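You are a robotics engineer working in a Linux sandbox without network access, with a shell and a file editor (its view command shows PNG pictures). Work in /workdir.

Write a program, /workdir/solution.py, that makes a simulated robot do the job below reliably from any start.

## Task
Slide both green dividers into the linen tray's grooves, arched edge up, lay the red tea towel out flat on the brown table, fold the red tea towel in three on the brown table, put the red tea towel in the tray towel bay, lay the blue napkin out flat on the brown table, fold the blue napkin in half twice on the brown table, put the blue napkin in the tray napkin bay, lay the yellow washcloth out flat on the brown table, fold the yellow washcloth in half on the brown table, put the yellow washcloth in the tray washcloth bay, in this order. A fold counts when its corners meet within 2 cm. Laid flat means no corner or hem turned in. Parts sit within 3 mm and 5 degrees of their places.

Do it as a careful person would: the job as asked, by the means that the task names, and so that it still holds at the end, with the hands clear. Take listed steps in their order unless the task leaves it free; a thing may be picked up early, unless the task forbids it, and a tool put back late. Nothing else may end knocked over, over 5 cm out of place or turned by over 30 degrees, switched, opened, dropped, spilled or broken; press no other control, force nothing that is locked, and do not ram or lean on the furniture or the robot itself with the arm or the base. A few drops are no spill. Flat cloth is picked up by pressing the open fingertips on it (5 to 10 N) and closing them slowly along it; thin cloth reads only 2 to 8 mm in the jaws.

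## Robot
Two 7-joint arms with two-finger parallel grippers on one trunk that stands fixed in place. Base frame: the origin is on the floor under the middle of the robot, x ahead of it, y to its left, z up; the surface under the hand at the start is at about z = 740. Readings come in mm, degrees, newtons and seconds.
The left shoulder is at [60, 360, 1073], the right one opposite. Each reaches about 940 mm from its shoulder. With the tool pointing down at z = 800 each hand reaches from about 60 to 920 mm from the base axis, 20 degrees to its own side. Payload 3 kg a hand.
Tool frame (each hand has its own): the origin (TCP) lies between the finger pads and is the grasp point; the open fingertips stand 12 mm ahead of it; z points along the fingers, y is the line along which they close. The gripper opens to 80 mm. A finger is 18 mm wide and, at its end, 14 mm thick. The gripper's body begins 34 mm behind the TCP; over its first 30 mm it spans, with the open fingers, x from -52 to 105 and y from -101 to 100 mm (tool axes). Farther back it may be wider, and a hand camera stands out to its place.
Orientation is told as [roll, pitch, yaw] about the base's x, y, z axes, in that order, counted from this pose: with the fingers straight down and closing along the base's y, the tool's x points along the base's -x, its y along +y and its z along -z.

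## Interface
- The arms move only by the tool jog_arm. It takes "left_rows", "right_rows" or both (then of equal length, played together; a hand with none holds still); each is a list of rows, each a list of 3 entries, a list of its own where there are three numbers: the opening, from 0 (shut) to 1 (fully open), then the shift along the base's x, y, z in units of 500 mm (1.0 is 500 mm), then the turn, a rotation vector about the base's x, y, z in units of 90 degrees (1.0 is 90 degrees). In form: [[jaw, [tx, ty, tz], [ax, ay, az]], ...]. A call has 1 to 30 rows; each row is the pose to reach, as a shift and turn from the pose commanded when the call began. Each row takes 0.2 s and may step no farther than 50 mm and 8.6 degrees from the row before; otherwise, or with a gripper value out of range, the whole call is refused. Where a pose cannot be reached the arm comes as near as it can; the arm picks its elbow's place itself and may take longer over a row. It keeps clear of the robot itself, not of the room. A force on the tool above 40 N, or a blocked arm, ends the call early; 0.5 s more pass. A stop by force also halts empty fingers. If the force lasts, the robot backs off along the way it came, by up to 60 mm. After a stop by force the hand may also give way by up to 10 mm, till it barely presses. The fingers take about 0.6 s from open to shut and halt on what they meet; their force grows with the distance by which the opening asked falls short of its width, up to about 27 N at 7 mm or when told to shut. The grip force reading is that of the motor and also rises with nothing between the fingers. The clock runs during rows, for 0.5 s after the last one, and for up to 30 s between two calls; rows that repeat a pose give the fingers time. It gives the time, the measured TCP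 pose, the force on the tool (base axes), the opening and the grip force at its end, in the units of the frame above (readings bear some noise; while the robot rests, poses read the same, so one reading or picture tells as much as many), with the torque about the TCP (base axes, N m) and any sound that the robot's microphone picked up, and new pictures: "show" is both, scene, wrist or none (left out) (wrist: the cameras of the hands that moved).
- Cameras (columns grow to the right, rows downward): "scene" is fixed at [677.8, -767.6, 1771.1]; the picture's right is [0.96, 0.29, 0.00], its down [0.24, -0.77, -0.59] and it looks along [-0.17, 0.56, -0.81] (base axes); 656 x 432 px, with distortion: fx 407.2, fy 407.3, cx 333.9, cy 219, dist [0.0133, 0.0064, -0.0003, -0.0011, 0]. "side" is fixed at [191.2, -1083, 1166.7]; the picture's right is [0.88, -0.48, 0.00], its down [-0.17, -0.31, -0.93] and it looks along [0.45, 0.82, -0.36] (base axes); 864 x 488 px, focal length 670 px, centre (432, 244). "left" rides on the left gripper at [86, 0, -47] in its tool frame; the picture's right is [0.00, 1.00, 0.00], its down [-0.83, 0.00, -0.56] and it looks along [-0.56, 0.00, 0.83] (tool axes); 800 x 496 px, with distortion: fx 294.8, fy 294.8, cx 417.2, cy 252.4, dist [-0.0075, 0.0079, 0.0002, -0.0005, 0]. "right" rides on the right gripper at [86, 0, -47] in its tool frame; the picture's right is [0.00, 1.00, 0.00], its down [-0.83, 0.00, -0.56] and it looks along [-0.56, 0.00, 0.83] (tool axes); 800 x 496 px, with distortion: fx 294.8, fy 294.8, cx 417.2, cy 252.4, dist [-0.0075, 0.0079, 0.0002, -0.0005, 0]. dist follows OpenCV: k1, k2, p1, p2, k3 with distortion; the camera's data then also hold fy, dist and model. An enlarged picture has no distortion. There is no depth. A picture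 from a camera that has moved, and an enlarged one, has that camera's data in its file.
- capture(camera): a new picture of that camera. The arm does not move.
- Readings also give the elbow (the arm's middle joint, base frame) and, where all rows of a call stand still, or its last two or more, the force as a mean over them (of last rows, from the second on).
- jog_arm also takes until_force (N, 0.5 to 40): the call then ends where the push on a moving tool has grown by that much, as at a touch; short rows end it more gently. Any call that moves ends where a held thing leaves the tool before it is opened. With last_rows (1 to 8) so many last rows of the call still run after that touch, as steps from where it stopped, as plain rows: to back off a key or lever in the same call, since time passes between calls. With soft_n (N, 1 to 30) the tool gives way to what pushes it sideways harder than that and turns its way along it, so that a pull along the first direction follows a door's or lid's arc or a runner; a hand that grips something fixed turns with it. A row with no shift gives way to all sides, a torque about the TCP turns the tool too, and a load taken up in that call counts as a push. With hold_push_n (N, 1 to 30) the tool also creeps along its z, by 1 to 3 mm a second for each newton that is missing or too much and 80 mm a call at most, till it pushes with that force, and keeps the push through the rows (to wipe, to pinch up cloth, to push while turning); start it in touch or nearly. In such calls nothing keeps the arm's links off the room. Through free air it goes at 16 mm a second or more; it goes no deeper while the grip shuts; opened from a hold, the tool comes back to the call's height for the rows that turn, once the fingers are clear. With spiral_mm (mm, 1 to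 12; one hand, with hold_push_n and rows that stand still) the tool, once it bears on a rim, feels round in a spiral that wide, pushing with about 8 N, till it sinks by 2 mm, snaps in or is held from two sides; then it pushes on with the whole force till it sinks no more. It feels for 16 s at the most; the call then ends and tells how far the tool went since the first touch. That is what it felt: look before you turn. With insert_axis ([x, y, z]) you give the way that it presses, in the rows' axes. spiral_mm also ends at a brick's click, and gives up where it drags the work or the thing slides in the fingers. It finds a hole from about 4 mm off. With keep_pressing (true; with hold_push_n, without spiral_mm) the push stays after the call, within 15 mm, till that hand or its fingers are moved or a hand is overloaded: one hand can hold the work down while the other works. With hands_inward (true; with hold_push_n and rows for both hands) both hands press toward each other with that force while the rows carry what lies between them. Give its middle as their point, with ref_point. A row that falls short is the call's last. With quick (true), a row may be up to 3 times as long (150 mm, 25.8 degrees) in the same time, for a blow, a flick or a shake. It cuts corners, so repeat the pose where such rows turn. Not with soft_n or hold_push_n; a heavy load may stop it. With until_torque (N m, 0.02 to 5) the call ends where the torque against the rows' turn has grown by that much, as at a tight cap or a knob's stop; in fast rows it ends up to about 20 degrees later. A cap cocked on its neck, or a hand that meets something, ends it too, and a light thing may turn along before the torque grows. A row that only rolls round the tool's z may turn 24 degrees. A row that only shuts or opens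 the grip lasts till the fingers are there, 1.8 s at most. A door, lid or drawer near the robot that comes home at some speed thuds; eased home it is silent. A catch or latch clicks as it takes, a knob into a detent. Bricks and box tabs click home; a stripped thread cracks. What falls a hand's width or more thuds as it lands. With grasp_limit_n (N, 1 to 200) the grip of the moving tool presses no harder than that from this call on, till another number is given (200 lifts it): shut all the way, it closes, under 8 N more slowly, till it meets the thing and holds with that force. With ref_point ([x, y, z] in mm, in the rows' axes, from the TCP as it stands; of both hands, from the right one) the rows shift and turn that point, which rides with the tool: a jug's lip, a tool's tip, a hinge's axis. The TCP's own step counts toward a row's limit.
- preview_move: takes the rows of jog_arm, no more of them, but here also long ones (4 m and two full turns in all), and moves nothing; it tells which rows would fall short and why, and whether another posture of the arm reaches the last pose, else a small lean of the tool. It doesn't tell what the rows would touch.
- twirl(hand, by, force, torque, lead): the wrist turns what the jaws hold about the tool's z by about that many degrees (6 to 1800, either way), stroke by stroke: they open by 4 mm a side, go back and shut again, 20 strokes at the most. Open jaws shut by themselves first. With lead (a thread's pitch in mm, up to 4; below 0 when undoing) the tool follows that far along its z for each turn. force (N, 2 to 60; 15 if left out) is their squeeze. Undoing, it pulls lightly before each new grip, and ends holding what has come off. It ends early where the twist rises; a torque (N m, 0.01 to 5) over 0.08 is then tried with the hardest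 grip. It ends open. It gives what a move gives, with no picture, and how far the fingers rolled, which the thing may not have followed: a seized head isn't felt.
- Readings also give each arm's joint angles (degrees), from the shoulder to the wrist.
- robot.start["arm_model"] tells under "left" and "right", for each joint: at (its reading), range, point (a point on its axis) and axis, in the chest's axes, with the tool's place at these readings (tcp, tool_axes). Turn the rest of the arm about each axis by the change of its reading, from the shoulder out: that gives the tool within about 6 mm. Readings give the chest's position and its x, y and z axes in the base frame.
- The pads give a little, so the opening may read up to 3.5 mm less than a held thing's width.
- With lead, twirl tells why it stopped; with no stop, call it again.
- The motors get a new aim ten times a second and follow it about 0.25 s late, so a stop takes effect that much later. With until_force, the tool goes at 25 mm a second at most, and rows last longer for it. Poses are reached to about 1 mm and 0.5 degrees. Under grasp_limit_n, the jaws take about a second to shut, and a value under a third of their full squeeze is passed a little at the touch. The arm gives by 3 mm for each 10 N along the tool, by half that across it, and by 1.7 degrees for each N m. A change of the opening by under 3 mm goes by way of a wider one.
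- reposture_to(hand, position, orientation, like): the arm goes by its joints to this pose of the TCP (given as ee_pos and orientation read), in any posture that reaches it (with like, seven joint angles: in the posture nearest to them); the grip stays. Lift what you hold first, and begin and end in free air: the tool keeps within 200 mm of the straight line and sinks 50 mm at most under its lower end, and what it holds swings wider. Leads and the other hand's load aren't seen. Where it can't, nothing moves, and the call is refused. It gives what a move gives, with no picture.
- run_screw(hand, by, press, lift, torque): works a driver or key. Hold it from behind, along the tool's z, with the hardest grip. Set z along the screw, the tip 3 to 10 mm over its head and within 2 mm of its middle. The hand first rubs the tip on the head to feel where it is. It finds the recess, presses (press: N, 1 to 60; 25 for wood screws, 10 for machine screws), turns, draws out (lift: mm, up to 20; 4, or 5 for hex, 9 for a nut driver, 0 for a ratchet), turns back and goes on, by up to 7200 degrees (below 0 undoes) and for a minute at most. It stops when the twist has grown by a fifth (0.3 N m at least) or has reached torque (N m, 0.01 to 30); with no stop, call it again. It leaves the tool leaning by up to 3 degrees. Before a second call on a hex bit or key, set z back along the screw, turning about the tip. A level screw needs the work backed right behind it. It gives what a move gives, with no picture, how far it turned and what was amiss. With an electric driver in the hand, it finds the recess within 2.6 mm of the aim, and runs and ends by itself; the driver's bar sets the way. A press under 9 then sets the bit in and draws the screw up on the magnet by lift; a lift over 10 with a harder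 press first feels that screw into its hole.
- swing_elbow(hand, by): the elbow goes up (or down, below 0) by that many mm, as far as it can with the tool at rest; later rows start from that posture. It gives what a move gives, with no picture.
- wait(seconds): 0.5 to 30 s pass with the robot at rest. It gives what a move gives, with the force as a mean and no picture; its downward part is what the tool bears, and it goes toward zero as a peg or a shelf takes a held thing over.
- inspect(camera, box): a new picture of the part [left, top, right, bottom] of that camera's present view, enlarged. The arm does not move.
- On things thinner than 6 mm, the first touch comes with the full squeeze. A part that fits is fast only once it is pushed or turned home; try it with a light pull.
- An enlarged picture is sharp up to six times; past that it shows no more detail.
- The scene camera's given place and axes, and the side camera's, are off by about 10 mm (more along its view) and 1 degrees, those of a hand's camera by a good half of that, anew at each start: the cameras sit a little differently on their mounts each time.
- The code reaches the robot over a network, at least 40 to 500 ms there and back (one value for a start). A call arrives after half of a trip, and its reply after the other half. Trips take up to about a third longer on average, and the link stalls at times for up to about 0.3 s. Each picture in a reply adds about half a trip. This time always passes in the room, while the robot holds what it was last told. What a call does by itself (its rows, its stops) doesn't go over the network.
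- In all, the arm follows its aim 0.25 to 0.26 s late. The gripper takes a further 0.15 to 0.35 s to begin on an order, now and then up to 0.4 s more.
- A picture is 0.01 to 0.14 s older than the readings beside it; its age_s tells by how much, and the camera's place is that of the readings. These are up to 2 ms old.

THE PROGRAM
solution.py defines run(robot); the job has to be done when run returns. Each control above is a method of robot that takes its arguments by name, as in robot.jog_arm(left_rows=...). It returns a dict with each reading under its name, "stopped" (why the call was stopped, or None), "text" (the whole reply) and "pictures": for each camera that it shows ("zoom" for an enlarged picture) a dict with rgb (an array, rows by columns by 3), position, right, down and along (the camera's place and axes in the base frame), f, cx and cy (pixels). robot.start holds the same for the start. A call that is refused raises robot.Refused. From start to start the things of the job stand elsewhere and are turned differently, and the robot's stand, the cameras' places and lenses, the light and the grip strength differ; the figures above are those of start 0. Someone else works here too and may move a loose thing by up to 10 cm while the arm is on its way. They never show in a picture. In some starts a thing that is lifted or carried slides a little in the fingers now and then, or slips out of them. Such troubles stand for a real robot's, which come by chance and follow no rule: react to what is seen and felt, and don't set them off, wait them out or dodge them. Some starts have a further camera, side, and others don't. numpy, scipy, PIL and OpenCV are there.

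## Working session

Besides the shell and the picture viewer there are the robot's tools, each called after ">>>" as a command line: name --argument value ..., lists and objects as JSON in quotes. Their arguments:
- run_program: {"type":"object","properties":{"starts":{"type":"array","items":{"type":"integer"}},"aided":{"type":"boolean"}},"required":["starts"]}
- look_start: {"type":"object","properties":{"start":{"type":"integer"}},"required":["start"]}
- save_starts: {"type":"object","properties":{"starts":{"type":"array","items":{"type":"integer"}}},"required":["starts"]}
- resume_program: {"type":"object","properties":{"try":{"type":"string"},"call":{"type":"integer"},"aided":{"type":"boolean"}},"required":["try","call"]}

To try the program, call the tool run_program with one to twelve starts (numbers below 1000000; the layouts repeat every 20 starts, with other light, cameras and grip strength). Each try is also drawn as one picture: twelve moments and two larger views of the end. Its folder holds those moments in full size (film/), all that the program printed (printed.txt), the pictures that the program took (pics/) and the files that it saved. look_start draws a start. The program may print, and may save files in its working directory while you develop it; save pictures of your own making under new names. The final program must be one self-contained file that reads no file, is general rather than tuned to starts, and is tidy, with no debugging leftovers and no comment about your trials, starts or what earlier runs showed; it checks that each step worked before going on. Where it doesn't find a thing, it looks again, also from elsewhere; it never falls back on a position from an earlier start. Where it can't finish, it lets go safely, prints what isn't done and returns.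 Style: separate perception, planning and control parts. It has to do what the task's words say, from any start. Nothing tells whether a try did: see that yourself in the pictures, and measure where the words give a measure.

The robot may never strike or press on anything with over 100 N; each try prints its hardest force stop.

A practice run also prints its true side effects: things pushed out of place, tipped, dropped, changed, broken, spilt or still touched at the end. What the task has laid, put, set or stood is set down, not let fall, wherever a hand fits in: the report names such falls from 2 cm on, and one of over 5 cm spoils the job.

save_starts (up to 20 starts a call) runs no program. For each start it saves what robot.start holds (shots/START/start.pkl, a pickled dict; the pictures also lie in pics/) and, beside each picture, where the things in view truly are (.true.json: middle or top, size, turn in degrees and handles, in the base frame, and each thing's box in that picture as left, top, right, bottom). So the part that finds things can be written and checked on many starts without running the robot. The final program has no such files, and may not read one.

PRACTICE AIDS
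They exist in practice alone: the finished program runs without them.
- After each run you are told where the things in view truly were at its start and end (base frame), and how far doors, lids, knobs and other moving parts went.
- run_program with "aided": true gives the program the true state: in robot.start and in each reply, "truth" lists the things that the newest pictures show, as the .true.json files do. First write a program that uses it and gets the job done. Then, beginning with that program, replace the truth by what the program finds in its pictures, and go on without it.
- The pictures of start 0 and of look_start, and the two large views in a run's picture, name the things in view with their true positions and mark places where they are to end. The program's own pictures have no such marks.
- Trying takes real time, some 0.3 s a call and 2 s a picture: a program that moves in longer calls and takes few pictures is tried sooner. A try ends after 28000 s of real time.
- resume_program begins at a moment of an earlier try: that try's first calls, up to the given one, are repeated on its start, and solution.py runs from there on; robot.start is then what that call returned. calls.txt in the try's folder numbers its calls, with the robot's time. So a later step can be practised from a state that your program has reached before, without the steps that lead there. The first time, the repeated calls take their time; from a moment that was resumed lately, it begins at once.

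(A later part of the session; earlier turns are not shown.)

```bash
cd /workdir; cat src/j_cloth.py; cat dev/debug.py dev/dc.py dev/dbg2.py dev/keys.py
```

```text
# ======================================================================================
# Control: handling cloth
# ======================================================================================

ASIDE = {"left": Pose(vec(330, 470, 1120), tool(-90)), "right": Pose(vec(400, -380, 1050), tool(60))}


class ClothHands:
    """The elementary moves on cloth: look, pinch, let go, trail, spread, drape and lay in."""

    TAUT, STROKE = 8.0, 45.0

    def __init__(self, arms, scene):
        self.arms, self.scene, self.z = arms, scene, scene.table_z
        self.places, self.misses = {}, 0

    # Looking.

    def outline_in(self, view, cloth, around):
        plan = Plan(view, around, 430, self.z + cloth.thick + 1)
        x, y = np.moveaxis(plan.xy, -1, 0)
        area = (x > self.scene.near_x + 3) & (x < self.scene.near_x + 690) & (y < self.scene.wall_y - 4)
        mask = cloth_mask(plan, cloth.colour, area & (y > self.scene.tray.middle[1] + TRAY_WIDTH / 2 + 12),
                          np.linalg.norm(plan.xy - self.scene.rest_at, axis=2) < 0.7 * REST_LENGTH)
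        return None if mask is None else Outline(plan, mask)

    def view_of(self, spot, yaw=0):
        hand = "left" if spot[1] > -60 else "right"
        target = lifted((spot[0], min(spot[1], self.scene.wall_y - 190)), self.z)
        pose = viewpoint(target + 110 * lifted(toward(yaw), 0), 500, yaw, 24)
        if not feasible(hand, pose):
            pose = overhead(hand, target, 500, yaw, 20)
        self.clear_for([hand])
        return self.arms.view_from(hand, pose, 0.95)

    def look(self, cloth):
        """The cloth's whole outline, from above where it was last seen or put, or else elsewhere."""
        near = self.scene.near_x
        spot, others = self.places[cloth], [vec(near + 200, 100), vec(near + 380, 380), vec(near + 250, -200)]
        for attempt in range(7):
            outline = self.outline_in(self.view_of(spot, -90 * (attempt % 3 == 2)), cloth, spot)
            if outline and not outline.cut_off:
                self.places[cloth] = outline.centre
                return outline
            spot = outline.box().mean(0) if outline else others[attempt % 3]
        raise Unfinished(f"the {cloth.name} was not found")

    def look_in_bay(self, cloth):
        """Measures the tray anew; the outline of the cloth if it lies in or on its bay, else None."""
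        scene, index = self.scene, CLOTHS.index(cloth)
        self.clear_for(["right"])
        view = scene.view_tray(lambda tray: tray.bay(index), 300, 0.72)
        plan = Plan(view, scene.tray.bay(index), 200, self.z + TRAY_FLOOR + cloth.folds[-1].layers * cloth.thick + 5)
        mask = bay_mask(plan, cloth.colour, (abs(scene.tray.local(plan.xy)) < (TRAY_LENGTH / 2 + 10, 165)).all(-1))
        return None if mask is None else Outline(plan, mask)

    # Holding.

    def clear_for(self, hands):
        """Sends an idle hand out of the way."""
        for hand in HANDS:
            if hand not in hands and not self.arms.fly(hand, ASIDE[hand]):
                self.arms.go(hand, ASIDE[hand])

    def hover(self, grips):
        """Brings the hands over their pinches, a little apart and the farther one first."""
        middle = np.mean([grip.pose.at for grip in grips.values()], axis=0)
        poses = {hand: leaning(hand, Pose(grip.pose.at + 45 * unit(grip.pose.at - middle) + 130 * UP, grip.pose.axes))
                 for hand, grip in sorted(grips.items(), key=lambda item: -item[1].pose.at[0])}
        for busy in (grips, ()):
            self.clear_for(busy)
            if all(self.arms.fly(hand, pose) for hand, pose in poses.items()):
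                return True
        return False

    def holding(self, cloth, hand, nip):
        return max(0.25 * cloth.thick + 0.7, nip.least) < self.arms.width(hand) < 19

    def press(self, grips, nip, heights, steps):
        """Goes through steps of a pinch while pressing down, and notes the heights that it ends at."""
        arms = self.arms
        done = arms.move({hand: [Step(*raised(closing_pose(grip, nip, placed), heights[hand]), asked)
                                 for placed, asked in steps] for hand, grip in grips.items()},
                         hold_push_n=nip.press, insert_axis=[0, 0, -1])
        heights.update({hand: arms.aim[hand].at[2] - closing_pose(grip, nip, min(map(arms.width, grips))).at[2]
                        for hand, grip in grips.items()})
        return done

    def shut_on(self, grips, nip, pile):
        """Presses the fingertips on a pile of cloth and shuts them slowly; how high each hand then stands."""
        width, heights = nip.opening, dict.fromkeys(grips, pile + 9)
        if not self.arms.move({hand: [Step(*raised(closing_pose(grip, nip, width), pile + gap), width) for gap in (50, 9)]
                               for hand, grip in grips.items()}, step=36, hold=1):
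            return {}
        steps = [(width, width)] * 4
        for _ in range(7):
            if self.press(grips, nip, heights, steps + closing_steps(nip, width)):
                break
            steps, width = [], min(map(self.arms.width, grips))
        return heights

    def pinch(self, cloth, grips, nip=HEM_NIP, layers=1):
        """Takes hold of so many layers of cloth; True if every hand holds them, else they let go."""
        piles = self.shut_on(grips, nip, layers * cloth.thick)
        for hand, pile in piles.items():
            if not nip.drift and not self.holding(cloth, hand, nip):
                # On a pile of layers the inner finger keeps the outer one above the hem.
                self.shut_on({hand: grips[hand]}, nip._replace(step=np.clip(pile - 0.4, 1, 7)), pile)
        if piles and all(self.holding(cloth, hand, nip) for hand in grips):
            self.misses = 0
            return True
        self.misses += 1
        if piles and nip.drift:
            self.smooth_out(grips, nip, piles)
        else:
            self.let_go(grips, opening=nip.opening)
        return False

    def smooth_out(self, grips, nip, heights):
        """Lets go of a ridge under pressure, which draws it flat again."""
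        self.press(grips, nip, heights, [*closing_steps(nip, nip.opening)[::-1], *[(nip.opening, nip.opening)] * 3])
        self.let_go(grips, opening=nip.opening)

    def set_back(self, cloth, grips, by):
        """Picks up the upper of two layers and sets it down a little aside."""
        arms, heights = self.arms, self.shut_on(grips, LINE_NIP, 2 * cloth.thick)
        if not heights:
            return self.let_go(grips)
        arms.move({hand: [Step(arms.aim[hand].at + lifted(share * by, up)) for share, up in ((0, 10), (1, 10), (1, 4))]
                   for hand in grips}, step=5)
        self.smooth_out({hand: shifted(grip, by) for hand, grip in grips.items()}, LINE_NIP, heights)

    def let_go(self, hands, stroke=(0, 0), opening=34):
        """Opens the fingers and rises; a stroke first brushes flat the hem that stood between them."""
        arms = self.arms
        arms.move({hand: [Step(opening=opening)] for hand in hands})
        beyond = {hand: leaning(hand, Pose(arms.aim[hand].at + (*stroke, 0), arms.aim[hand].axes)) for hand in hands}
        beyond = {hand: raised(pose, 20 * abs(pose.axes[2, 1])) for hand, pose in beyond.items()}
        arms.move({hand: [pose, leaning(hand, raised(pose, 25))] for hand, pose in beyond.items()}, step=14)
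        arms.move({hand: [Step(*leaning(hand, raised(pose, 125)), max(opening, 56))] for hand, pose in beyond.items()})

    def back_off(self, hands, way, opening):
        """Draws the outer finger away along a way; in rising, the inner one tips the held hem after it."""
        arms, way = self.arms, lifted(way, 0)
        arms.move({hand: [Step(arms.aim[hand].at + way * (width - arms.width(hand)) / 2, None, width)
                          for width in (15, 15, 21, 21, 27, 27, opening, opening, opening)] for hand in hands})
        arms.move({hand: [Step(*leaning(hand, Pose(arms.aim[hand].at + way * (opening - width) / 2 + height * UP,
                                                   arms.aim[hand].axes)), width)
                          for width, height in zip((*np.linspace(opening, 20, 5)[1:], 20, 20), (4, 8, 13, 20, 32, 48))]
                   for hand in hands})
        arms.move({hand: [Step(*leaning(hand, raised(arms.aim[hand], 80)), 56)] for hand in hands})

    def carry(self, cloth, grips, stages, **options):
        """Takes pinched cloth through stages; if that fails, what is still held is put back."""
        arms = self.arms

        def held():
            return [arms.width(hand) > 0.7 for hand in grips]

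        arms.tuck_elbow()
        if all(held()) and arms.move(in_step(*stages), **options) and all(held()):
            return True
        self.places[cloth] = np.mean([arms.aim[hand].at[:2] for hand in grips], axis=0)
        if any(held()):
            start, high = middle_of(grips), self.z + 0.65 * diagonal(cloth)
            above = {hand: leaning(hand, raised(arms.aim[hand], max(high - arms.aim[hand].at[2], 0))) for hand in grips}
            arms.move(in_step(above, carried(grips, start, high), carried(grips, start, self.z + 30)), step=40)
            self.places[cloth] = start
        self.let_go(grips)
        return False

    # Moves.

    def shift(self, cloth, grips, spot):
        """Lifts a heap of cloth and puts it down at a spot."""
        (hand, grip), = grips.items()
        if not (self.hover(grips) and self.pinch(cloth, grips)):
            return False
        yaw, high = -90 if hand == "left" else 60, self.z + 0.7 * diagonal(cloth)
        path = [tip_pose(grip.pinch.at, high, tool(grip.yaw)), tip_pose(spot, high, tool(yaw)),
                tip_pose(spot, self.z + 25, tool(yaw))]
        if not self.carry(cloth, grips, [{hand: leaning(hand, pose)} for pose in path]):
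            return False
        self.places[cloth] = spot
        self.let_go(grips)
        return True

    def trail(self, cloth, grips):
        """Lets the cloth hang from one pinch and draws it out along the table's near side."""
        (hand, grip), = grips.items()
        if not self.pinch(cloth, grips):
            return None
        length, way = diagonal(cloth), vec(0, 1 if hand == "left" else -1)
        middle = self.places[cloth] = vec(self.scene.near_x + 135, 90)
        end = middle + way * length / 2
        start = end - way * (length + 60)

        def at(xy, height, yaw=-135 * way[1]):
            return {hand: leaning(hand, tip_pose(xy, self.z + height, tool(yaw)))}

        if not (self.carry(cloth, grips, [at(grip.pinch.at, 0.7 * length, grip.yaw), at(start, length + 15)], hold=3)
                and self.carry(cloth, grips, [at(start + 60 * way, length - 35), at(end - 35 * way, 28), at(end, 9)],
                               step=36)):
            return None
        self.let_go(grips)
        return {hand: end}

    def spread_stages(self, cloth, grips):
        """The poses that lift a cloth by two pinches, the middle of its laying place and its length there."""
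        scene, (left, right) = self.scene, (grips[hand].pinch.at for hand in HANDS)
        span, bearing = size(left - right) + self.TAUT, 90 + (heading(left - right) + 90) % 360 - 180
        drop = cloth.length if span < 1.15 * cloth.width else cloth.width
        breadth = max(span + 14, cloth.width)
        place = vec(max(scene.near_x + 55, 345) + drop / 2,
                    min(scene.rest_y + 50 + breadth / 2, scene.wall_y - 240 - breadth / 2))
        eased = np.clip(bearing, 55, 125)
        swung = middle_of(grips) + abs(bearing - eased) / 70 * (vec(520, place[1]) - middle_of(grips))
        return [pair_steps(grips, middle_of(grips), self.z + 18, span, bearing),
                pair_steps(grips, swung, self.z + 90, span, eased),
                pair_steps(grips, swung, self.z + 0.6 * drop, span, (eased + 90) / 2),
                pair_steps(grips, vec(400, place[1]), self.z + drop + 10, span)], place, drop

    def can_spread(self, cloth, grips):
        down = {hand: grip.pose for hand, grip in grips.items()}
        return self.hover(grips) and self.arms.can_move(in_step(down, *self.spread_stages(cloth, grips)[0]))

    def spread(self, cloth, grips, slack):
        """Lifts the cloth by two pinches, pulls them taut and draws it onto the table over its edge."""
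        arms, (lift, place, drop) = self.arms, self.spread_stages(cloth, grips)
        hang, span = drop - BITE, lift[-1]["left"].at[1] - lift[-1]["right"].at[1]
        if not (self.pinch(cloth, grips) and self.carry(cloth, grips, lift, step=42)):
            return None
        if slack:
            arms.move(in_step(pair_steps(grips, vec(400, place[1]), self.z + drop + 10, span + slack)),
                      step=5, until_force=3)
            span = arms.pose("left").at[1] - arms.pose("right").at[1] - 2
        end = place[0] + drop / 2 - BITE
        lay = [pair_steps(grips, vec(x, place[1]), self.z + height, span) for x, height in
               (*drawing_path(self.scene.near_x, hang, hang - 48, end), (end, cloth.thick + 4))]
        if not self.carry(cloth, grips, lay, step=32):
            return None
        self.places[cloth] = place
        self.let_go(grips, (self.STROKE, 0), 24)
        return {hand: pose.at[:2] for hand, pose in lay[-1].items()}

    def drape(self, cloth, grips, fold, route):
        """Folds a pinched cloth: lets it hang from the hands and lays it down along a route."""
        swing = swing_to(grips, vec(*fold.way))
        gathered = middle_of(grips) + LINE_NIP.bite * vec(*fold.way)
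        lift = [carried(grips, gathered, self.z + height, 0, self.TAUT) for height in (22, 0.85 * route[0][1])]
        over = [carried(grips, gathered + share * (route[0][0] - gathered), self.z + route[0][1], share * swing, self.TAUT)
                for share in (0.25, 0.5, 0.75, 1)]
        lay = [carried(grips, spot, self.z + height, swing, self.TAUT) for spot, height in route]
        if not (self.carry(cloth, grips, lift, step=26) and self.carry(cloth, grips, over, step=26, hold=3)):
            return False
        if not self.carry(cloth, grips, lay[1:], step=20):
            return False
        way = unit(route[-1][0] - route[-2][0])
        self.places[cloth] = route[-1][0] - 50 * way
        self.let_go(grips, (LINE_NIP.bite + (16 if fold.layers == 4 else 6)) * way, 24)
        return True

    def lay_in(self, cloth, grips, depth):
        """Takes a pinched stack of this depth into its bay and lets it go there."""
        # A stack that has doubled up between the jaws hangs out farther.
        doubled = np.mean([self.arms.width(hand) > 1.55 * cloth.folds[-1].layers * cloth.thick for hand in grips])
        legs, way = stow_route(self.scene.tray, cloth, grips, depth, cloth.nip.bite - 10 * doubled * (not cloth.nip.drift))
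        for leg in legs:
            stages = [carried(grips, spot, self.z + height, swing, self.TAUT / 2) for spot, height, swing in leg]
            if not self.carry(cloth, grips, stages, step=18 if leg is legs[-1] else 27, hold=1):
                return False
        if cloth.nip.drift:
            self.let_go(grips, 18 * way, 40)
        else:
            self.back_off(grips, way, 40 - 8 * doubled)
        return True
# ---- dev harness
import pickle, sys, traceback, os
np.set_printoptions(precision=1,suppress=True,linewidth=200)
_LOG=[]
def log(*a):
    if not _LOG: _LOG.append(open('log.txt','w'))
    print(*a,file=_LOG[0],flush=True)
class Spy:
    def __init__(s,r): s.r=r; s.start=r.start; s.Refused=r.Refused; s.n=0; s.T={}
    def __getattr__(s,name):
        def f(**kw):
            try: r=getattr(s.r,name)(**kw); s.n+=1
            except s.Refused as e: log('   REFUSED',name,str(e)[:200]); raise
            for t in r.get('truth') or []: s.T[t['name']]=t
            who=[]; fr=sys._getframe(1)
            while fr and len(who)<2:
                c=fr.f_code.co_name
                if c not in ('move','go','rise','view','picture','view_from','f','<listcomp>','<dictcomp>') and not c.startswith('_'): who.append(c)
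                fr=fr.f_back
            if 'left_ee_pos' in r:
                hs=[h for h in HANDS if h+'_rows' in kw] or HANDS
                log(f"[{s.n}] {'<'.join(who)} t={r['t']:.1f}",*[k[:4] for k in kw if 'rows' not in k],('STOP '+r['stopped'][8:100]) if r['stopped'] else '',*[f"{h[0]}:{r[h+'_ee_pos']}{r[h+'_orientation']} F{np.array(r[h+'_contact_force'])} w{r[h+'_gripper_width']} g{r[h+'_finger_force']} J{[round(a) for a in r[h+'_joint angles']]} E{[round(a) for a in r[h+'_elbow']]}".replace(', ',',') for h in hs],*[(k+str(r[k]))[:150] for k in r if 'reach' in k or 'sound' in k or 'short' in k])
            else: log(f"[{s.n}] {name} {'<'.join(who)}")
            return r
        return f
def which(robot):
    return min(KEYS,key=lambda k:size(vec(*KEYS[k])-robot.start['right_ee_pos'][:2]))
def wrap(owner,name,after):
    g=owner[name] if isinstance(owner,dict) else getattr(owner,name)
    def _w(*a,**k):
        r=g(*a,**k); after(r,*a,**k); return r
    if isinstance(owner,dict): owner[name]=_w
    else: setattr(owner,name,_w)
SPY=[]
def dump(name,x): pickle.dump(x,open(f'{name}{SPY[0].n:03d}.pkl','wb'))
def _fd(r,views,z):
    for p in r: log('    DIV',p.at,'yaw %.1f'%((heading(p.axes[:,1]))%180-90),'arch',p.axes[:,2]*57.3)
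wrap(globals(),'find_dividers',_fd)
wrap(globals(),'fit_tray',lambda r,*a: log('    TRAY',r and (r.middle,round(r.angle,2))))
_run=run
def run(robot):
    s=Spy(robot); SPY.append(s)
    try: EXP(s,which(robot)) if 'EXP' in globals() else _run(s)
    except Exception: log(traceback.format_exc()); print(traceback.format_exc()[-300:])
def draw(o,name=None,marks=(),lines=(),text=''):
    im=o.plan.rgb[:,:,::-1].copy(); im[~o.plan.seen]//=3
    P=lambda xy: tuple(int(v) for v in np.round(o.plan.pixel(xy)))
    cv2.polylines(im,[np.round(o.plan.pixel(o.points)).astype(np.int32)],True,(0,255,0),1)
    for c in o.tips:
        cv2.circle(im,P(c.at),3,(255,255,0),1)
        if c.trueness>0.05 or c.angle<80: cv2.putText(im,f"{c.angle:.0f}/{c.trueness:.1f}",tuple(np.array(P(c.at-c.inward*20))-[30,-5]),0,0.55,(255,255,255),1,cv2.LINE_AA)
    for p in marks: cv2.circle(im,P(p),7,(255,0,255),2)
    for a,b in lines: cv2.line(im,P(a),P(b),(255,0,255),3)
    q=np.array(P(o.centre))+300; im=np.pad(im,((300,300),(300,300),(0,0)))[q[1]-250:q[1]+250,q[0]-280:q[0]+280].copy()
    cv2.putText(im,text,(5,490),0,0.8,(0,0,0),4,cv2.LINE_AA); cv2.putText(im,text,(5,490),0,0.8,(255,255,255),2,cv2.LINE_AA)
    if name: cv2.imwrite(name,im)
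    return im
def tile(ims,cols,w):
    ims=[cv2.resize(i,(w,w*ims[0].shape[0]//ims[0].shape[1]),interpolation=cv2.INTER_AREA) for i in ims]
    ims+=[ims[0]*0]*(-len(ims)%cols)
    return np.vstack([np.hstack(ims[k:k+cols]) for k in range(0,len(ims),cols)])
# ---- cloth dev hooks
def snap(arms,hands,tag):
    for h in hands:
        p=SPY[0].r.inspect(camera=h,box=[267,230,567,416])['pictures']['zoom']
        cv2.imwrite(f'f{SPY[0].n:03d}_{tag}_{h[0]}.jpg',cv2.resize(p['rgb'][:,:,::-1],(400,248),interpolation=cv2.INTER_AREA))
def far_snap(at,tag,half=230):
    "zoom of the fixed cameras round a place; refreshes the truth"
    for cam in ('scene','side'):
        c=SPY[0].start['pictures'].get(cam)
        if not c: continue
        d=at-vec(*c['position']); z=d@c['along']; u=c['cx']+c['f']*(d@c['right'])/z; v=c['cy']+c['f']*(d@c['down'])/z; r=c['f']*half/z
        H,W=c['rgb'].shape[:2]; u=np.clip(u,r*1.2,W-r*1.2); v=np.clip(v,r,H-r)
        p=SPY[0].inspect(camera=cam,box=[int(u-r*1.2),int(v-r),int(u+r*1.2),int(v+r)])['pictures']['zoom']
        cv2.imwrite(f's{SPY[0].n:03d}_{tag}_{cam}.jpg',cv2.resize(p['rgb'][:,:,::-1],(480,400),interpolation=cv2.INTER_AREA))
LAST={}
def _looked(o,s,cloth):
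    f=Frame(o); sides=[round(x) for x in f.sides]
    log('   LOOK',cloth.colour,'area %.3f'%(o.area/cloth.length/cloth.width),'sides',sides,'cut',f.cut.round(),'bulge',round(f.bulge),'at',o.centre)
    LAST.update(o=o,name=f'o{SPY[0].n:03d}{cloth.colour[0]}.jpg',text=' '.join(map(str,sides))+' c%d '%f.cut.max()+LAST.pop('tag',''))
    draw(o,LAST['name'],text=LAST['text'])
    if SAVE: pickle.dump((cv2.imencode('.png',o.plan.rgb)[1],o.plan.origin,np.packbits(o.plan.seen),cloth.colour,s.scene.near_x,s.scene.wall_y),open(f'p{SPY[0].n:03d}.pkl','wb'))
SAVE=True
wrap(ClothHands,'look',_looked)
_hold=ClothHands.holding
def _holding(s,cloth,hand,nip):
    w=LAST.setdefault('w',[]); r=_hold(s,cloth,hand,nip)
    if sys._getframe(1).f_code.co_name!='pinch': w.append(s.arms.width(hand)); LAST.get('athold',lambda *a:0)([hand])
    elif not r: log('NOTE re%.1f/%.1f'%(s.arms.width(hand),s.arms.pose(hand).at[2]-752.6))
    return r
ClothHands.holding=_holding
def _pinched(r,s,cloth,grips,*a,**k):
    who=sys._getframe(2).f_code.co_name; P=[g.pinch for g in grips.values()]
    log('   PINCH',who,bool(r),LAST.pop('w',None))
    if 'o' in LAST: draw(LAST['o'],LAST['name'],marks=[p.at for p in P],lines=[(p.at,p.at-30*p.inward) for p in P],text=LAST['text']+' '+who[:6]+('' if r else ' X'))
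wrap(ClothHands,'pinch',_pinched)
def quick_scene(robot):
    arms=Arms(robot); scene=Scene(arms); scene.survey()
    arms.go("left", HOME["left"]); DividerFitter(arms, scene).fit_both()
    log('scene',scene.table_z,scene.near_x,scene.wall_y,scene.rest_y)
    return arms,scene
def truth(cloth,tag=''):
    t=SPY[0].T.get(cloth.name); log('   TRUTH',tag,cloth.colour,{k:v for k,v in (t or {}).items() if k not in('name','box')})
KEYS={0: (525, -180), 1: (478, -216), 2: (470, -249), 3: (536, -213), 4: (522, -206), 5: (550, -297), 6: (629, -230), 7: (615, -296), 8: (564, -305), 9: (498, -179), 10: (511, -266), 11: (559, -203), 12: (603, -265), 13: (614, -231), 14: (658, -238), 15: (625, -206), 16: (514, -193), 17: (597, -324), 18: (495, -273), 19: (501, -213)}
```

```bash
cd /workdir; cat src/a_base.py src/d_cloth.py src/g_arms.py
```

```text
"""Fits the linen tray's two dividers, then spreads, folds and stows three cloths.

Lengths are in mm, angles in degrees, places in the robot's base frame. The parts:
geometry, perception (pictures to poses and outlines), planning (poses and outlines to
grasps and paths), control (the arms) and the job that ties them together.
"""
import contextlib
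import itertools
import math
import time
from collections import namedtuple

import cv2
import numpy as np
from scipy import ndimage
from scipy.interpolate import BPoly
from scipy.optimize import least_squares
from scipy.spatial.transform import Rotation

# The robot.
HANDS = ("left", "right")
SHOULDER = {"left": (60.0, 360.0, 1073.0), "right": (60.0, -360.0, 1073.0)}
UPPER_ARM, FOREARM = 326.6, 392.8
ARM_LENGTH, ARM_FOLDED = 719.0, 235.0  # shoulder to wrist, at the most and at the least
WRIST_BACK, WRIST_ASIDE = 207.0, 88.0  # the wrist, from the TCP
FINGERTIP = 12.3                       # ahead of the TCP
FULL_OPENING = 80.0
CAMERA_AT = np.array([86.0, 0.0, -47.0])
CAMERA_ALONG = np.array([-0.559, 0.0, 0.829])
NOMINAL_TABLE = 740.0

# The tray and its dividers.
TRAY_LENGTH, TRAY_WIDTH = 580.0, 313.0
TRAY_RIM, TRAY_FLOOR = 45.0, 8.0       # above the table
GROOVE_AT, RIB_OUTSIDE = 98.0, 12.4    # from the tray's middle, from the groove's middle
BAY_PITCH = 191.5
DIVIDER_THICK, DIVIDER_LENGTH, DIVIDER_HEIGHT = 10.0, 292.0, 52.0
ARCH_RUN, ARCH_RISE = 36.0, 15.0
REST_LENGTH, REST_WIDTH = 180.0, 80.0

# How the fingers shut on cloth: how far in from its border or a line the inner one starts, their
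# opening, the inner one's share of the travel, the push on the table, how much lower the outer one
# stands and the least that the jaws read when they hold every layer.
Nip = namedtuple("Nip", "bite opening drift press step least", defaults=(0, 0))
HEM_NIP, LINE_NIP, RIM_NIP = Nip(30, 40, 0, 7), Nip(20, 40, 0.5, 7), Nip(20, 40, 0.5, 10)
TOWEL_NIP, NAPKIN_NIP, WASHCLOTH_NIP = Nip(34, 42, 0, 12, 2.8), Nip(34, 42, 0, 11, 2.5), Nip(60, 64, 0.5, 9, 0, 5.6)

# The cloths, in the order of their bays. For a fold the cloth is pinched along the line at a share
# of its extent from the side that lies farthest along a way, and laid down along that way; it is
# then so many layers thick and, within a slack, so long along x and y. Fingers gather only a layer
# that they touch, so before a second fold a rim of the lower layer is laid bare. A cloth is stowed
# by the side that lies farthest along its handle, and is drawn into its bay along its lead.
Fold = namedtuple("Fold", "way share layers extent slack rim", defaults=(0,))
Cloth = namedtuple("Cloth", "name colour length width thick folds handle nip lead")
TOWEL = Cloth("red tea towel", "red", 420.0, 252.0, 1.3,
              (Fold((1, 0), 0.672, 3, (138, 257), 13),), (-1, 0), TOWEL_NIP, (-1, 0))
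NAPKIN = Cloth("blue napkin", "blue", 290.0, 290.0, 0.9,
               (Fold((0, 1), 0.503, 2, (296, 146), 16), Fold((1, 0), 0.5, 4, (147.5, 147.5), 14, 13)),
               (1, 0), NAPKIN_NIP, (0, -1))
WASHCLOTH = Cloth("yellow washcloth", "yellow", 260.0, 260.0, 3.1,
                  (Fold((1, 0), 0.5, 2, (132, 262), 17),), (0, 1), WASHCLOTH_NIP, (0, 1))
CLOTHS = (TOWEL, NAPKIN, WASHCLOTH)


class Unfinished(Exception):
    """A step could not be brought to its end."""


# ======================================================================================
# Geometry
# ======================================================================================

UP = np.array([0.0, 0.0, 1.0])
Pose = namedtuple("Pose", "at axes")


def vec(*values):
    return np.array(values, float)


def size(v):
    return float(np.linalg.norm(v))


def unit(v):
    return np.asarray(v, float) / max(size(v), 1e-9)


def lifted(xy, z):
    """The point or points with these x and y at height z."""
    xy = np.asarray(xy, float)[..., :2]
    return np.concatenate([xy, np.full(xy.shape[:-1] + (1,), float(z))], axis=-1)


def heading(v):
    return math.degrees(math.atan2(v[1], v[0]))


def toward(angle):
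    return vec(math.cos(math.radians(angle)), math.sin(math.radians(angle)))


def left_of(v):
    return vec(-v[1], v[0])


def cross2(a, b):
    return a[..., 0] * b[..., 1] - a[..., 1] * b[..., 0]


def turn(axis, angle):
    return Rotation.from_rotvec(unit(axis) * math.radians(angle)).as_matrix()


def angle_of(rotation):
    return math.degrees(Rotation.from_matrix(rotation).magnitude())


def tool(yaw=0.0, pitch=0.0, roll=0.0):
    """The tool's axes for an orientation as the robot tells it."""
    return (Rotation.from_euler("xyz", [roll, pitch, yaw], degrees=True).as_matrix()
            @ np.diag([-1.0, 1.0, -1.0]))


# ======================================================================================
# Perception: cloths
# ======================================================================================

Tip = namedtuple("Tip", "at index arms inward angle trueness")


def cloth_tones(plan, area):
    """For each colour, where a map shows it for sure and where it may, judged against the table."""
    rgb = cv2.GaussianBlur(plan.rgb.astype(np.float32), (0, 0), 0.8)
    tone = np.log(rgb + 4)
    sample = tone[area][::7]
    warm, sandy = sample[:, 0] - sample[:, 1], sample[:, 1] - sample[:, 2]
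    brown = ((warm > 0.08) & (warm < 0.5) & (sandy > 0.08) & (sandy < 0.55)
             & (abs(warm - sandy) < 0.2) & (sample[:, 1] < 5.1))
    tone -= np.median(sample[brown] if brown.sum() > 200 else sample, axis=0)
    u, v, light = tone[..., 0] - tone[..., 1], tone[..., 1] - tone[..., 2], tone.mean(-1)
    glaring = (rgb[..., 1] > 232) & (rgb.max(-1) > 246)
    sure = {"red": (u - v > 0.42) & (u > 0.25) & (light > -0.7),
            "blue": (u + v < -1.1) & (v < -0.45) & (light > -1),
            "yellow": (v - u > 0.55) & (u > -0.42) & (light > -0.3)
            | glaring & (rgb[..., 0] > 246) & (rgb[..., 2] < 200)}
    likely = {"red": (u - v > 0.24) & (light > -0.55) | glaring
              | (light > 0.5) & (v - u < 0.15) & (u + v > -0.75),
              "blue": (u + v < -0.8) & (v < -0.35) | glaring & (rgb[..., 2] > rgb[..., 0]),
              "yellow": (v - u > 0.3) & (u > -0.45) & (light > -0.1)
              | (v - u > 0.6) & (u > -0.3) & (light > -0.9)
              | (glaring | (light > 0.6) & (u < -0.08)) & (rgb[..., 2] <= rgb[..., 0])}
    return {colour: morph(mask & area, cv2.MORPH_OPEN, 2) for colour, mask in sure.items()}, likely


def cloth_mask(plan, colour, area, wood=False):
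    """The region of a map that the cloth of this colour covers, or None; pale wood can look yellow."""
    area = area & plan.seen
    if area.sum() < 5000:
        return None
    sure, likely = cloth_tones(plan, area)
    sure["yellow"] &= np.logical_not(wood)
    if not sure[colour].any():
        return None
    distance = {name: ndimage.distance_transform_edt(~mask) for name, mask in sure.items() if mask.any()}
    nearest = distance[colour] < np.min(list(distance.values()), axis=0) + 3
    mask = likely[colour] & area & nearest & (distance[colour] < (42 if colour == "red" else 120))
    mask = morph(ndimage.binary_fill_holes(morph(mask, cv2.MORPH_CLOSE, 2)), cv2.MORPH_OPEN, 1)
    labels, count = ndimage.label(mask)
    mask = labels == 1 + np.argmax(np.bincount(labels[sure[colour]], minlength=count + 2)[1:])
    return mask if mask.sum() > 3000 else None


def bay_mask(plan, colour, area):
    """The region of a map of the tray that the cloth of this colour covers, or None; judged against the wood."""
    rgb = cv2.GaussianBlur(plan.rgb.astype(np.float32), (0, 0), 0.8)
    u, v = np.moveaxis(-np.diff(np.log(rgb + 4)), -1, 0)
    area = area & plan.seen
    wooden = area & (u > 0) & (u < 0.42) & (v > 0.28) & (v < 0.75)
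    if wooden.sum() > 500:
        u, v = u - np.median(u[wooden]), v - np.median(v[wooden])
    mask = {"red": (u - v > 0.22) & (v < -0.1),
            "blue": (u + v < -0.6) & (v < -0.35) & (v - u < 0.4) & (rgb[..., 2] >= rgb[..., 1] - 1),
            "yellow": (u > -0.42) & (v - u > 0.28 + 2 * np.maximum(u, 0)) | (rgb[..., :2].min(-1) > 238)}
    mask = morph(ndimage.binary_fill_holes(morph(mask[colour] & area, cv2.MORPH_CLOSE, 1)), cv2.MORPH_OPEN, 2)
    labels, count = ndimage.label(mask)
    mask = labels == 1 + np.argmax(np.bincount(labels.ravel(), minlength=count + 2)[1:])
    return mask if mask.sum() > 6000 else None


def fit_line(points):
    """A point on the best line, its direction from first to last, and the scatter about it."""
    middle = points.mean(0)
    _, spread, ways = np.linalg.svd(points - middle, full_matrices=False)
    return middle, ways[0] * np.sign(ways[0] @ (points[-1] - points[0])), spread[1] / math.sqrt(len(points))


def bell(value, width):
    return math.exp(-0.5 * (value / width) ** 2)


class Outline:
    """A cloth's border on the table, counter-clockwise with a point every millimetre."""

    def __init__(self, plan, mask):
        self.plan, self.mask = plan, mask
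        self.area, self.centre = float(mask.sum()), plan.xy[mask].mean(0)
        self.cut_off = (mask & ~ndimage.binary_erosion(plan.seen, iterations=3)).sum() > 20
        loop = ndimage.gaussian_filter1d(plan.place(max(contours(mask), key=len)), 1.5, axis=0, mode="wrap")
        loop = loop if cross2(loop, np.roll(loop, -1, 0)).sum() > 0 else loop[::-1]
        loop = np.vstack([loop, loop[:1]])
        run = np.r_[0, np.cumsum(np.linalg.norm(np.diff(loop, axis=0), axis=1))]
        self.points = np.column_stack([np.interp(np.arange(run[-1]), run, values) for values in loop.T])
        before = self.points - np.roll(self.points, 16, 0)
        after = np.roll(self.points, -16, 0) - self.points
        bend = np.degrees(np.arctan2(cross2(before, after), (before * after).sum(1)))
        peaks = (bend > 30) & (bend >= ndimage.maximum_filter1d(bend, 31, mode="wrap"))
        self.tips = [self.tip(index) for index in np.flatnonzero(peaks)]

    def arc(self, first, last):
        """The border's points from one index on to another."""
        count = len(self.points)
        return self.points[(first + np.arange((last - first) % count + 1)) % count]

    def tip(self, index):
        """A bend of the border, with how much it looks like one of the cloth's own corners."""
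        (a, back, rough_a), (b, on, rough_b) = (fit_line(self.arc(index - 36, index - 5)[::-1]),
                                                fit_line(self.arc(index + 5, index + 36)))
        angle, at = math.degrees(math.acos(np.clip(back @ on, -1, 1))), self.points[index]
        meet = a + back * cross2(b - a, on) / cross2(back, on) if 12 < angle < 168 else at
        blunt = np.linalg.norm(self.arc(index - 8, index + 8) - meet, axis=1).min()
        trueness = (bell(angle - 89, 12) * bell(max(blunt - 2, 0), 2.5)
                    * bell(max(rough_a, rough_b, 0.45) - 0.45, 0.8))
        inward = unit(back + on) if angle < 120 else unit(left_of(on - back))
        return Tip(meet if blunt < 4 else at, index, (back, on), inward, angle, trueness)

    def covers(self, xy):
        """True for those places that lie on the cloth."""
        column, row = np.moveaxis(np.clip(np.round(self.plan.pixel(xy)).astype(int), 0, len(self.mask) - 1), -1, 0)
        return self.mask[row, column]

    def box(self):
        """The corners of the smallest rectangle round the cloth."""
        return cv2.boxPoints(cv2.minAreaRect(self.points.astype(np.float32))).astype(float)

    def corners(self):
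        """The border's outermost points toward the four corners of its box, counter-clockwise."""
        box = self.box()
        ways = [unit(box[k] - box[k - 1]) + unit(box[k] - box[(k + 1) % 4]) for k in range(4)]
        return sorted((self.tip(int(np.argmax(self.points @ way))) for way in ways), key=lambda tip: tip.index)


class Frame:
    """The four-sided figure that an outline's straight sides make, and how far the outline strays."""

    def __init__(self, outline, way=(1, 0)):
        tips = outline.corners()
        first = max(range(4), key=lambda k: (tips[k - 1].at + tips[k].at) @ way)
        self.tips = [tips[(first + k) % 4] for k in (-2, -1, 0, 1)]
        arcs = [outline.arc(self.tips[k - 1].index, self.tips[k].index) for k in range(4)]
        lines = [fit_line(arc[len(arc) // 8:len(arc) - len(arc) // 8]) for arc in arcs]
        self.corners = np.array([a + u * cross2(b - a, v) / max(cross2(u, v), 0.1)
                                 for (a, u, _), (b, v, _) in zip(lines, lines[1:] + lines[:1])])
        self.sides = np.linalg.norm(self.corners - np.roll(self.corners, 1, 0), axis=1)
        self.cut = np.array([np.linalg.norm(outline.points - corner, axis=1).min() * (not outline.covers(corner))
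                             for corner in self.corners])
        self.bulge = max(abs(cross2(way, arc - at)).max() for arc, (at, way, _) in zip(arcs, lines))


def is_flat(outline, cloth, leeway=0.0):
    """True if the whole cloth shows, its length along x, with square corners and straight hems."""
    frame = Frame(outline)
    error = frame.sides - (cloth.width, cloth.length) * 2
    return (frame.cut.max() < 7.8 + leeway and frame.bulge < 11 + 1.5 * leeway
            and error.min() > -8 - 0.018 * cloth.length - leeway / 2 and error.max() < 13)


def is_folded(outline, fold, leeway=0.0):
    """True if the outline is the one that this fold makes when the corners meet."""
    frame, sides, slack = Frame(outline), vec(*fold.extent[::-1] * 2), fold.slack + leeway
    error = frame.sides - sides
    return (frame.cut.max() < slack - 1 and frame.bulge < slack + 1
            and abs(error).max() < slack and error[sides < 200].max() < 13 + leeway)


def edge_strength(plan):
    """How sharp a straight edge runs through each place of a map; weave and soft shading count little."""
    light = np.log(plan.rgb.astype(np.float32).mean(-1) + 4)
    slope = np.stack([ndimage.gaussian_filter(light, 0.7, order) - ndimage.gaussian_filter(light, 1.6, order)
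                      for order in ((1, 0), (0, 1))], -1)
    grid, strength = np.moveaxis(np.mgrid[-12:13, -12:13], 0, -1), np.zeros_like(light)
    for normal in map(toward, range(0, 180, 10)):
        kernel = np.exp(-0.5 * ((grid @ normal / 0.5) ** 2 + (grid @ left_of(normal) / 6) ** 2))
        strength = np.maximum(strength, abs(cv2.filter2D(slope @ normal, -1, kernel / kernel.sum())))
    return strength


def stray_hem(outline, way):
    """How much of a sharp edge shows on a plain stack over 2 cm from its border, in its half along a way."""
    inner = (ndimage.distance_transform_edt(outline.mask) > 21) & ((outline.plan.xy - outline.centre) @ way > 10)
    return int((edge_strength(outline.plan)[inner] > 0.016).sum())


def is_stowed(outline, cloth, tray, leeway):
    """True if the cloth lies folded within its bay; on the checked towel no hem can be told apart."""
    offsets = tray.local(outline.points) - tray.local(tray.bay(CLOTHS.index(cloth)))
    return ((abs(offsets) < (97, 153)).all() and is_folded(outline, cloth.folds[-1], leeway)
            and (cloth is TOWEL or stray_hem(outline, vec(0, 1)) < 50 + 15 * leeway))

# ======================================================================================
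# Control: the arms
# ======================================================================================

Step = namedtuple("Step", "at axes opening", defaults=(None, None, None))
FLYING_Z = NOMINAL_TABLE + 140


def between(a, b, share):
    change = Rotation.from_matrix(b.axes @ a.axes.T).as_rotvec()
    return Pose(a.at + share * (b.at - a.at),
                Rotation.from_rotvec(share * change).as_matrix() @ a.axes)


def raised(pose, by):
    return Pose(pose.at + by * UP, pose.axes)


class Arms:
    """Moves the hands through poses in the base frame and takes their pictures."""

    def __init__(self, robot):
        self.robot, self.reading = robot, robot.start
        self.aim = {hand: self.pose(hand) for hand in HANDS}
        self.opening = {hand: FULL_OPENING for hand in HANDS}
        self.mount = {hand: np.zeros(6) for hand in HANDS}

    def pose(self, hand):
        roll, pitch, yaw = self.reading[hand + "_orientation"]
        return Pose(vec(*self.reading[hand + "_ee_pos"]), tool(yaw, pitch, roll))

    def width(self, hand):
        return self.reading[hand + "_gripper_width"]

    def force(self, hand):
        return vec(*self.reading[hand + "_contact_force"])

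    @staticmethod
    def blend(hand, start, goal, share):
        """The pose part of the way, turning through the wrist's range and not past its stop."""
        spin = twist(hand, goal) - twist(hand, start)
        spin += easy_yaw(hand, goal.at) - easy_yaw(hand, start.at)
        pose = between(start, Pose(goal.at, turn(UP, -spin) @ goal.axes), share)
        return within_reach(hand, Pose(pose.at, turn(UP, share * spin) @ pose.axes))

    def rows(self, paths, step):
        """For each hand, a pose and an opening per row; the hands pass their steps together."""
        rows = {hand: [(self.aim[hand], self.opening[hand])] for hand in paths}
        for steps in zip(*paths.values()):
            legs, count = {}, 1
            for hand, (at, axes, opening) in zip(paths, (Step(*s) for s in steps)):
                start, before = rows[hand][-1]
                goal = Pose(start.at if at is None else at, start.axes if axes is None else axes)
                way = [self.blend(hand, start, goal, share) for share in np.linspace(0, 1, 21)]
                for a, b in zip(way, way[1:]):
                    count = max(count, math.ceil(20 * size(b.at - a.at) / step),
                                math.ceil(20 * angle_of(b.axes @ a.axes.T) / 8.3))
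                legs[hand] = (start, goal, before if opening is None else opening)
            for hand, (start, goal, opening) in legs.items():
                for k in range(1, count + 1):
                    pose, last = self.blend(hand, start, goal, k / count), rows[hand][-1][0]
                    parts = math.ceil(size(pose.at - last.at) / 49.5)
                    rows[hand].append((pose if parts < 2 else between(last, pose, 1 / parts), opening))
        return {hand: hand_rows[1:] for hand, hand_rows in rows.items()}

    def orders(self, rows):
        """The rows as the robot takes them: shifts and turns from the present aim."""
        return {hand + "_rows": [
            [opening / FULL_OPENING, ((pose.at - self.aim[hand].at) / 500).tolist(),
             (Rotation.from_matrix(pose.axes @ self.aim[hand].axes.T).as_rotvec(True) / 90).tolist()]
            for pose, opening in hand_rows] for hand, hand_rows in rows.items()}

    def can_move(self, paths):
        """Asks the robot whether it would get through these steps."""
        rows = {hand: r[::-math.ceil(len(r) / 30)][::-1] for hand, r in self.rows(paths, 48).items()}
        try:
            return "fall short" not in self.robot.preview_move(**self.orders(rows))["text"]
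        except self.robot.Refused:
            return True

    def move(self, paths, step=48, hold=0, **options):
        """Runs each hand's list of steps; False if the robot ended the move early."""
        rows = {hand: r + r[-1:] * hold for hand, r in self.rows(paths, step).items()}
        for first in range(0, max(map(len, rows.values())), 30):
            part = {hand: r[first:first + 30] for hand, r in rows.items()}
            orders = self.orders(part)
            for hand in rows:
                self.aim[hand], self.opening[hand] = part[hand][-1]
            self.reading = self.robot.jog_arm(**orders, **options)
            yielding = "hold_push_n" in options or "soft_n" in options
            astray = any(size(self.pose(hand).at - self.aim[hand].at) > 9 for hand in rows)
            failed = bool(self.reading["stopped"]) or astray and not yielding
            if failed:
                break
        for hand in rows:
            # Rows count from the commanded pose, which the robot does not tell: estimate it.
            self.aim[hand] = between(self.aim[hand], self.pose(hand), 1 if failed or yielding else 0.6)
        return not failed

    def tuck_elbow(self):
        """Swings the left elbow up if it has drifted out to its side, where the wall stands."""
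        if self.reading["left_elbow"][1] > SHOULDER["left"][1] + 105 and abs(self.reading["left_joint angles"][2]) > 30:
            with contextlib.suppress(self.robot.Refused):
                self.reading = self.robot.swing_elbow(hand="left", by=60)

    def fly(self, hand, pose):
        """Takes a hand through free air by its joints, so that its elbow stays up and off the wall."""
        pose, start = within_reach(hand, pose), self.robot.start
        if size(self.aim[hand].at - pose.at) < 8 and angle_of(self.aim[hand].axes @ pose.axes.T) < 3:
            return True
        self.tuck_elbow()
        if self.aim[hand].at[2] < FLYING_Z - 20:
            self.rise([hand], FLYING_Z - self.aim[hand].at[2])
        posture = upright_posture(start["arm_model"][hand], vec(*start["chest position"]), hand, pose)
        angles = Rotation.from_matrix(pose.axes @ tool().T).as_euler("xyz", degrees=True)
        try:
            self.reading = self.robot.reposture_to(hand=hand, position=pose.at.tolist(),
                                                   orientation=angles.tolist(), like=posture.tolist())
        except self.robot.Refused:
            return False
        self.aim[hand] = self.pose(hand)
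        return size(self.aim[hand].at - pose.at) < 10

    def go(self, hand, pose=None, opening=None, **options):
        return self.move({hand: [Step(*(pose or (None, None)), opening)]}, **options)

    def rise(self, hands, by, **options):
        return self.move({hand: [raised(self.aim[hand], by)] for hand in hands}, **options)

    def settle(self, hand, pose, within=0.8):
        """Repeats an order till the hand stands where it is wanted."""
        for _ in range(4):
            now = self.pose(hand)
            if size(now.at - pose.at) < within and angle_of(now.axes @ pose.axes.T) < 0.4 * within:
                break
            self.go(hand, pose, hold=1)

    def push_down(self, hand, force, rows, **options):
        """Lets the hand sink till it bears on something with this force."""
        return self.go(hand, hold=rows, hold_push_n=force, insert_axis=[0, 0, -1], **options)

    def put_down(self):
        """After a broken-off move: lowers whatever is held onto what lies below, lets go and rises."""
        self.aim = {hand: self.pose(hand) for hand in HANDS}
        shut = [hand for hand in HANDS if not self.opening[hand]]
        if shut:
            depth = min(self.aim[hand].at[2] for hand in shut) - NOMINAL_TABLE - 2 * FINGERTIP
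            with contextlib.suppress(self.robot.Refused):
                self.rise(shut, -max(depth, 0), step=20, until_force=5)
                self.move({hand: [Step(opening=min(self.width(hand) + 30, FULL_OPENING))] for hand in shut})
                self.rise(shut, 120)

    def picture(self, hand, box=None):
        reply = (self.robot.inspect(camera=hand, box=box) if box
                 else self.robot.capture(camera=hand))
        return next(iter(reply["pictures"].values()))

    def view(self, hand, zoom=None):
        """The hand camera's present view; with zoom, the half width of a box about its middle."""
        box = None
        if zoom:
            camera = self.robot.start["pictures"][hand]
            x, y, half = camera["cx"], camera["cy"], zoom * camera["f"]
            bottom = min(y + 0.62 * half, y + 0.37 * camera["f"])
            box = [int(x - half), max(int(bottom - 1.24 * half), 0), int(x + half), int(bottom)]
        return View(self.picture(hand, box), self.mount[hand])

    def view_from(self, hand, pose, zoom=None):
        self.fly(hand, pose)
        self.go(hand, pose, FULL_OPENING, hold=1)
        return self.view(hand, zoom)
```

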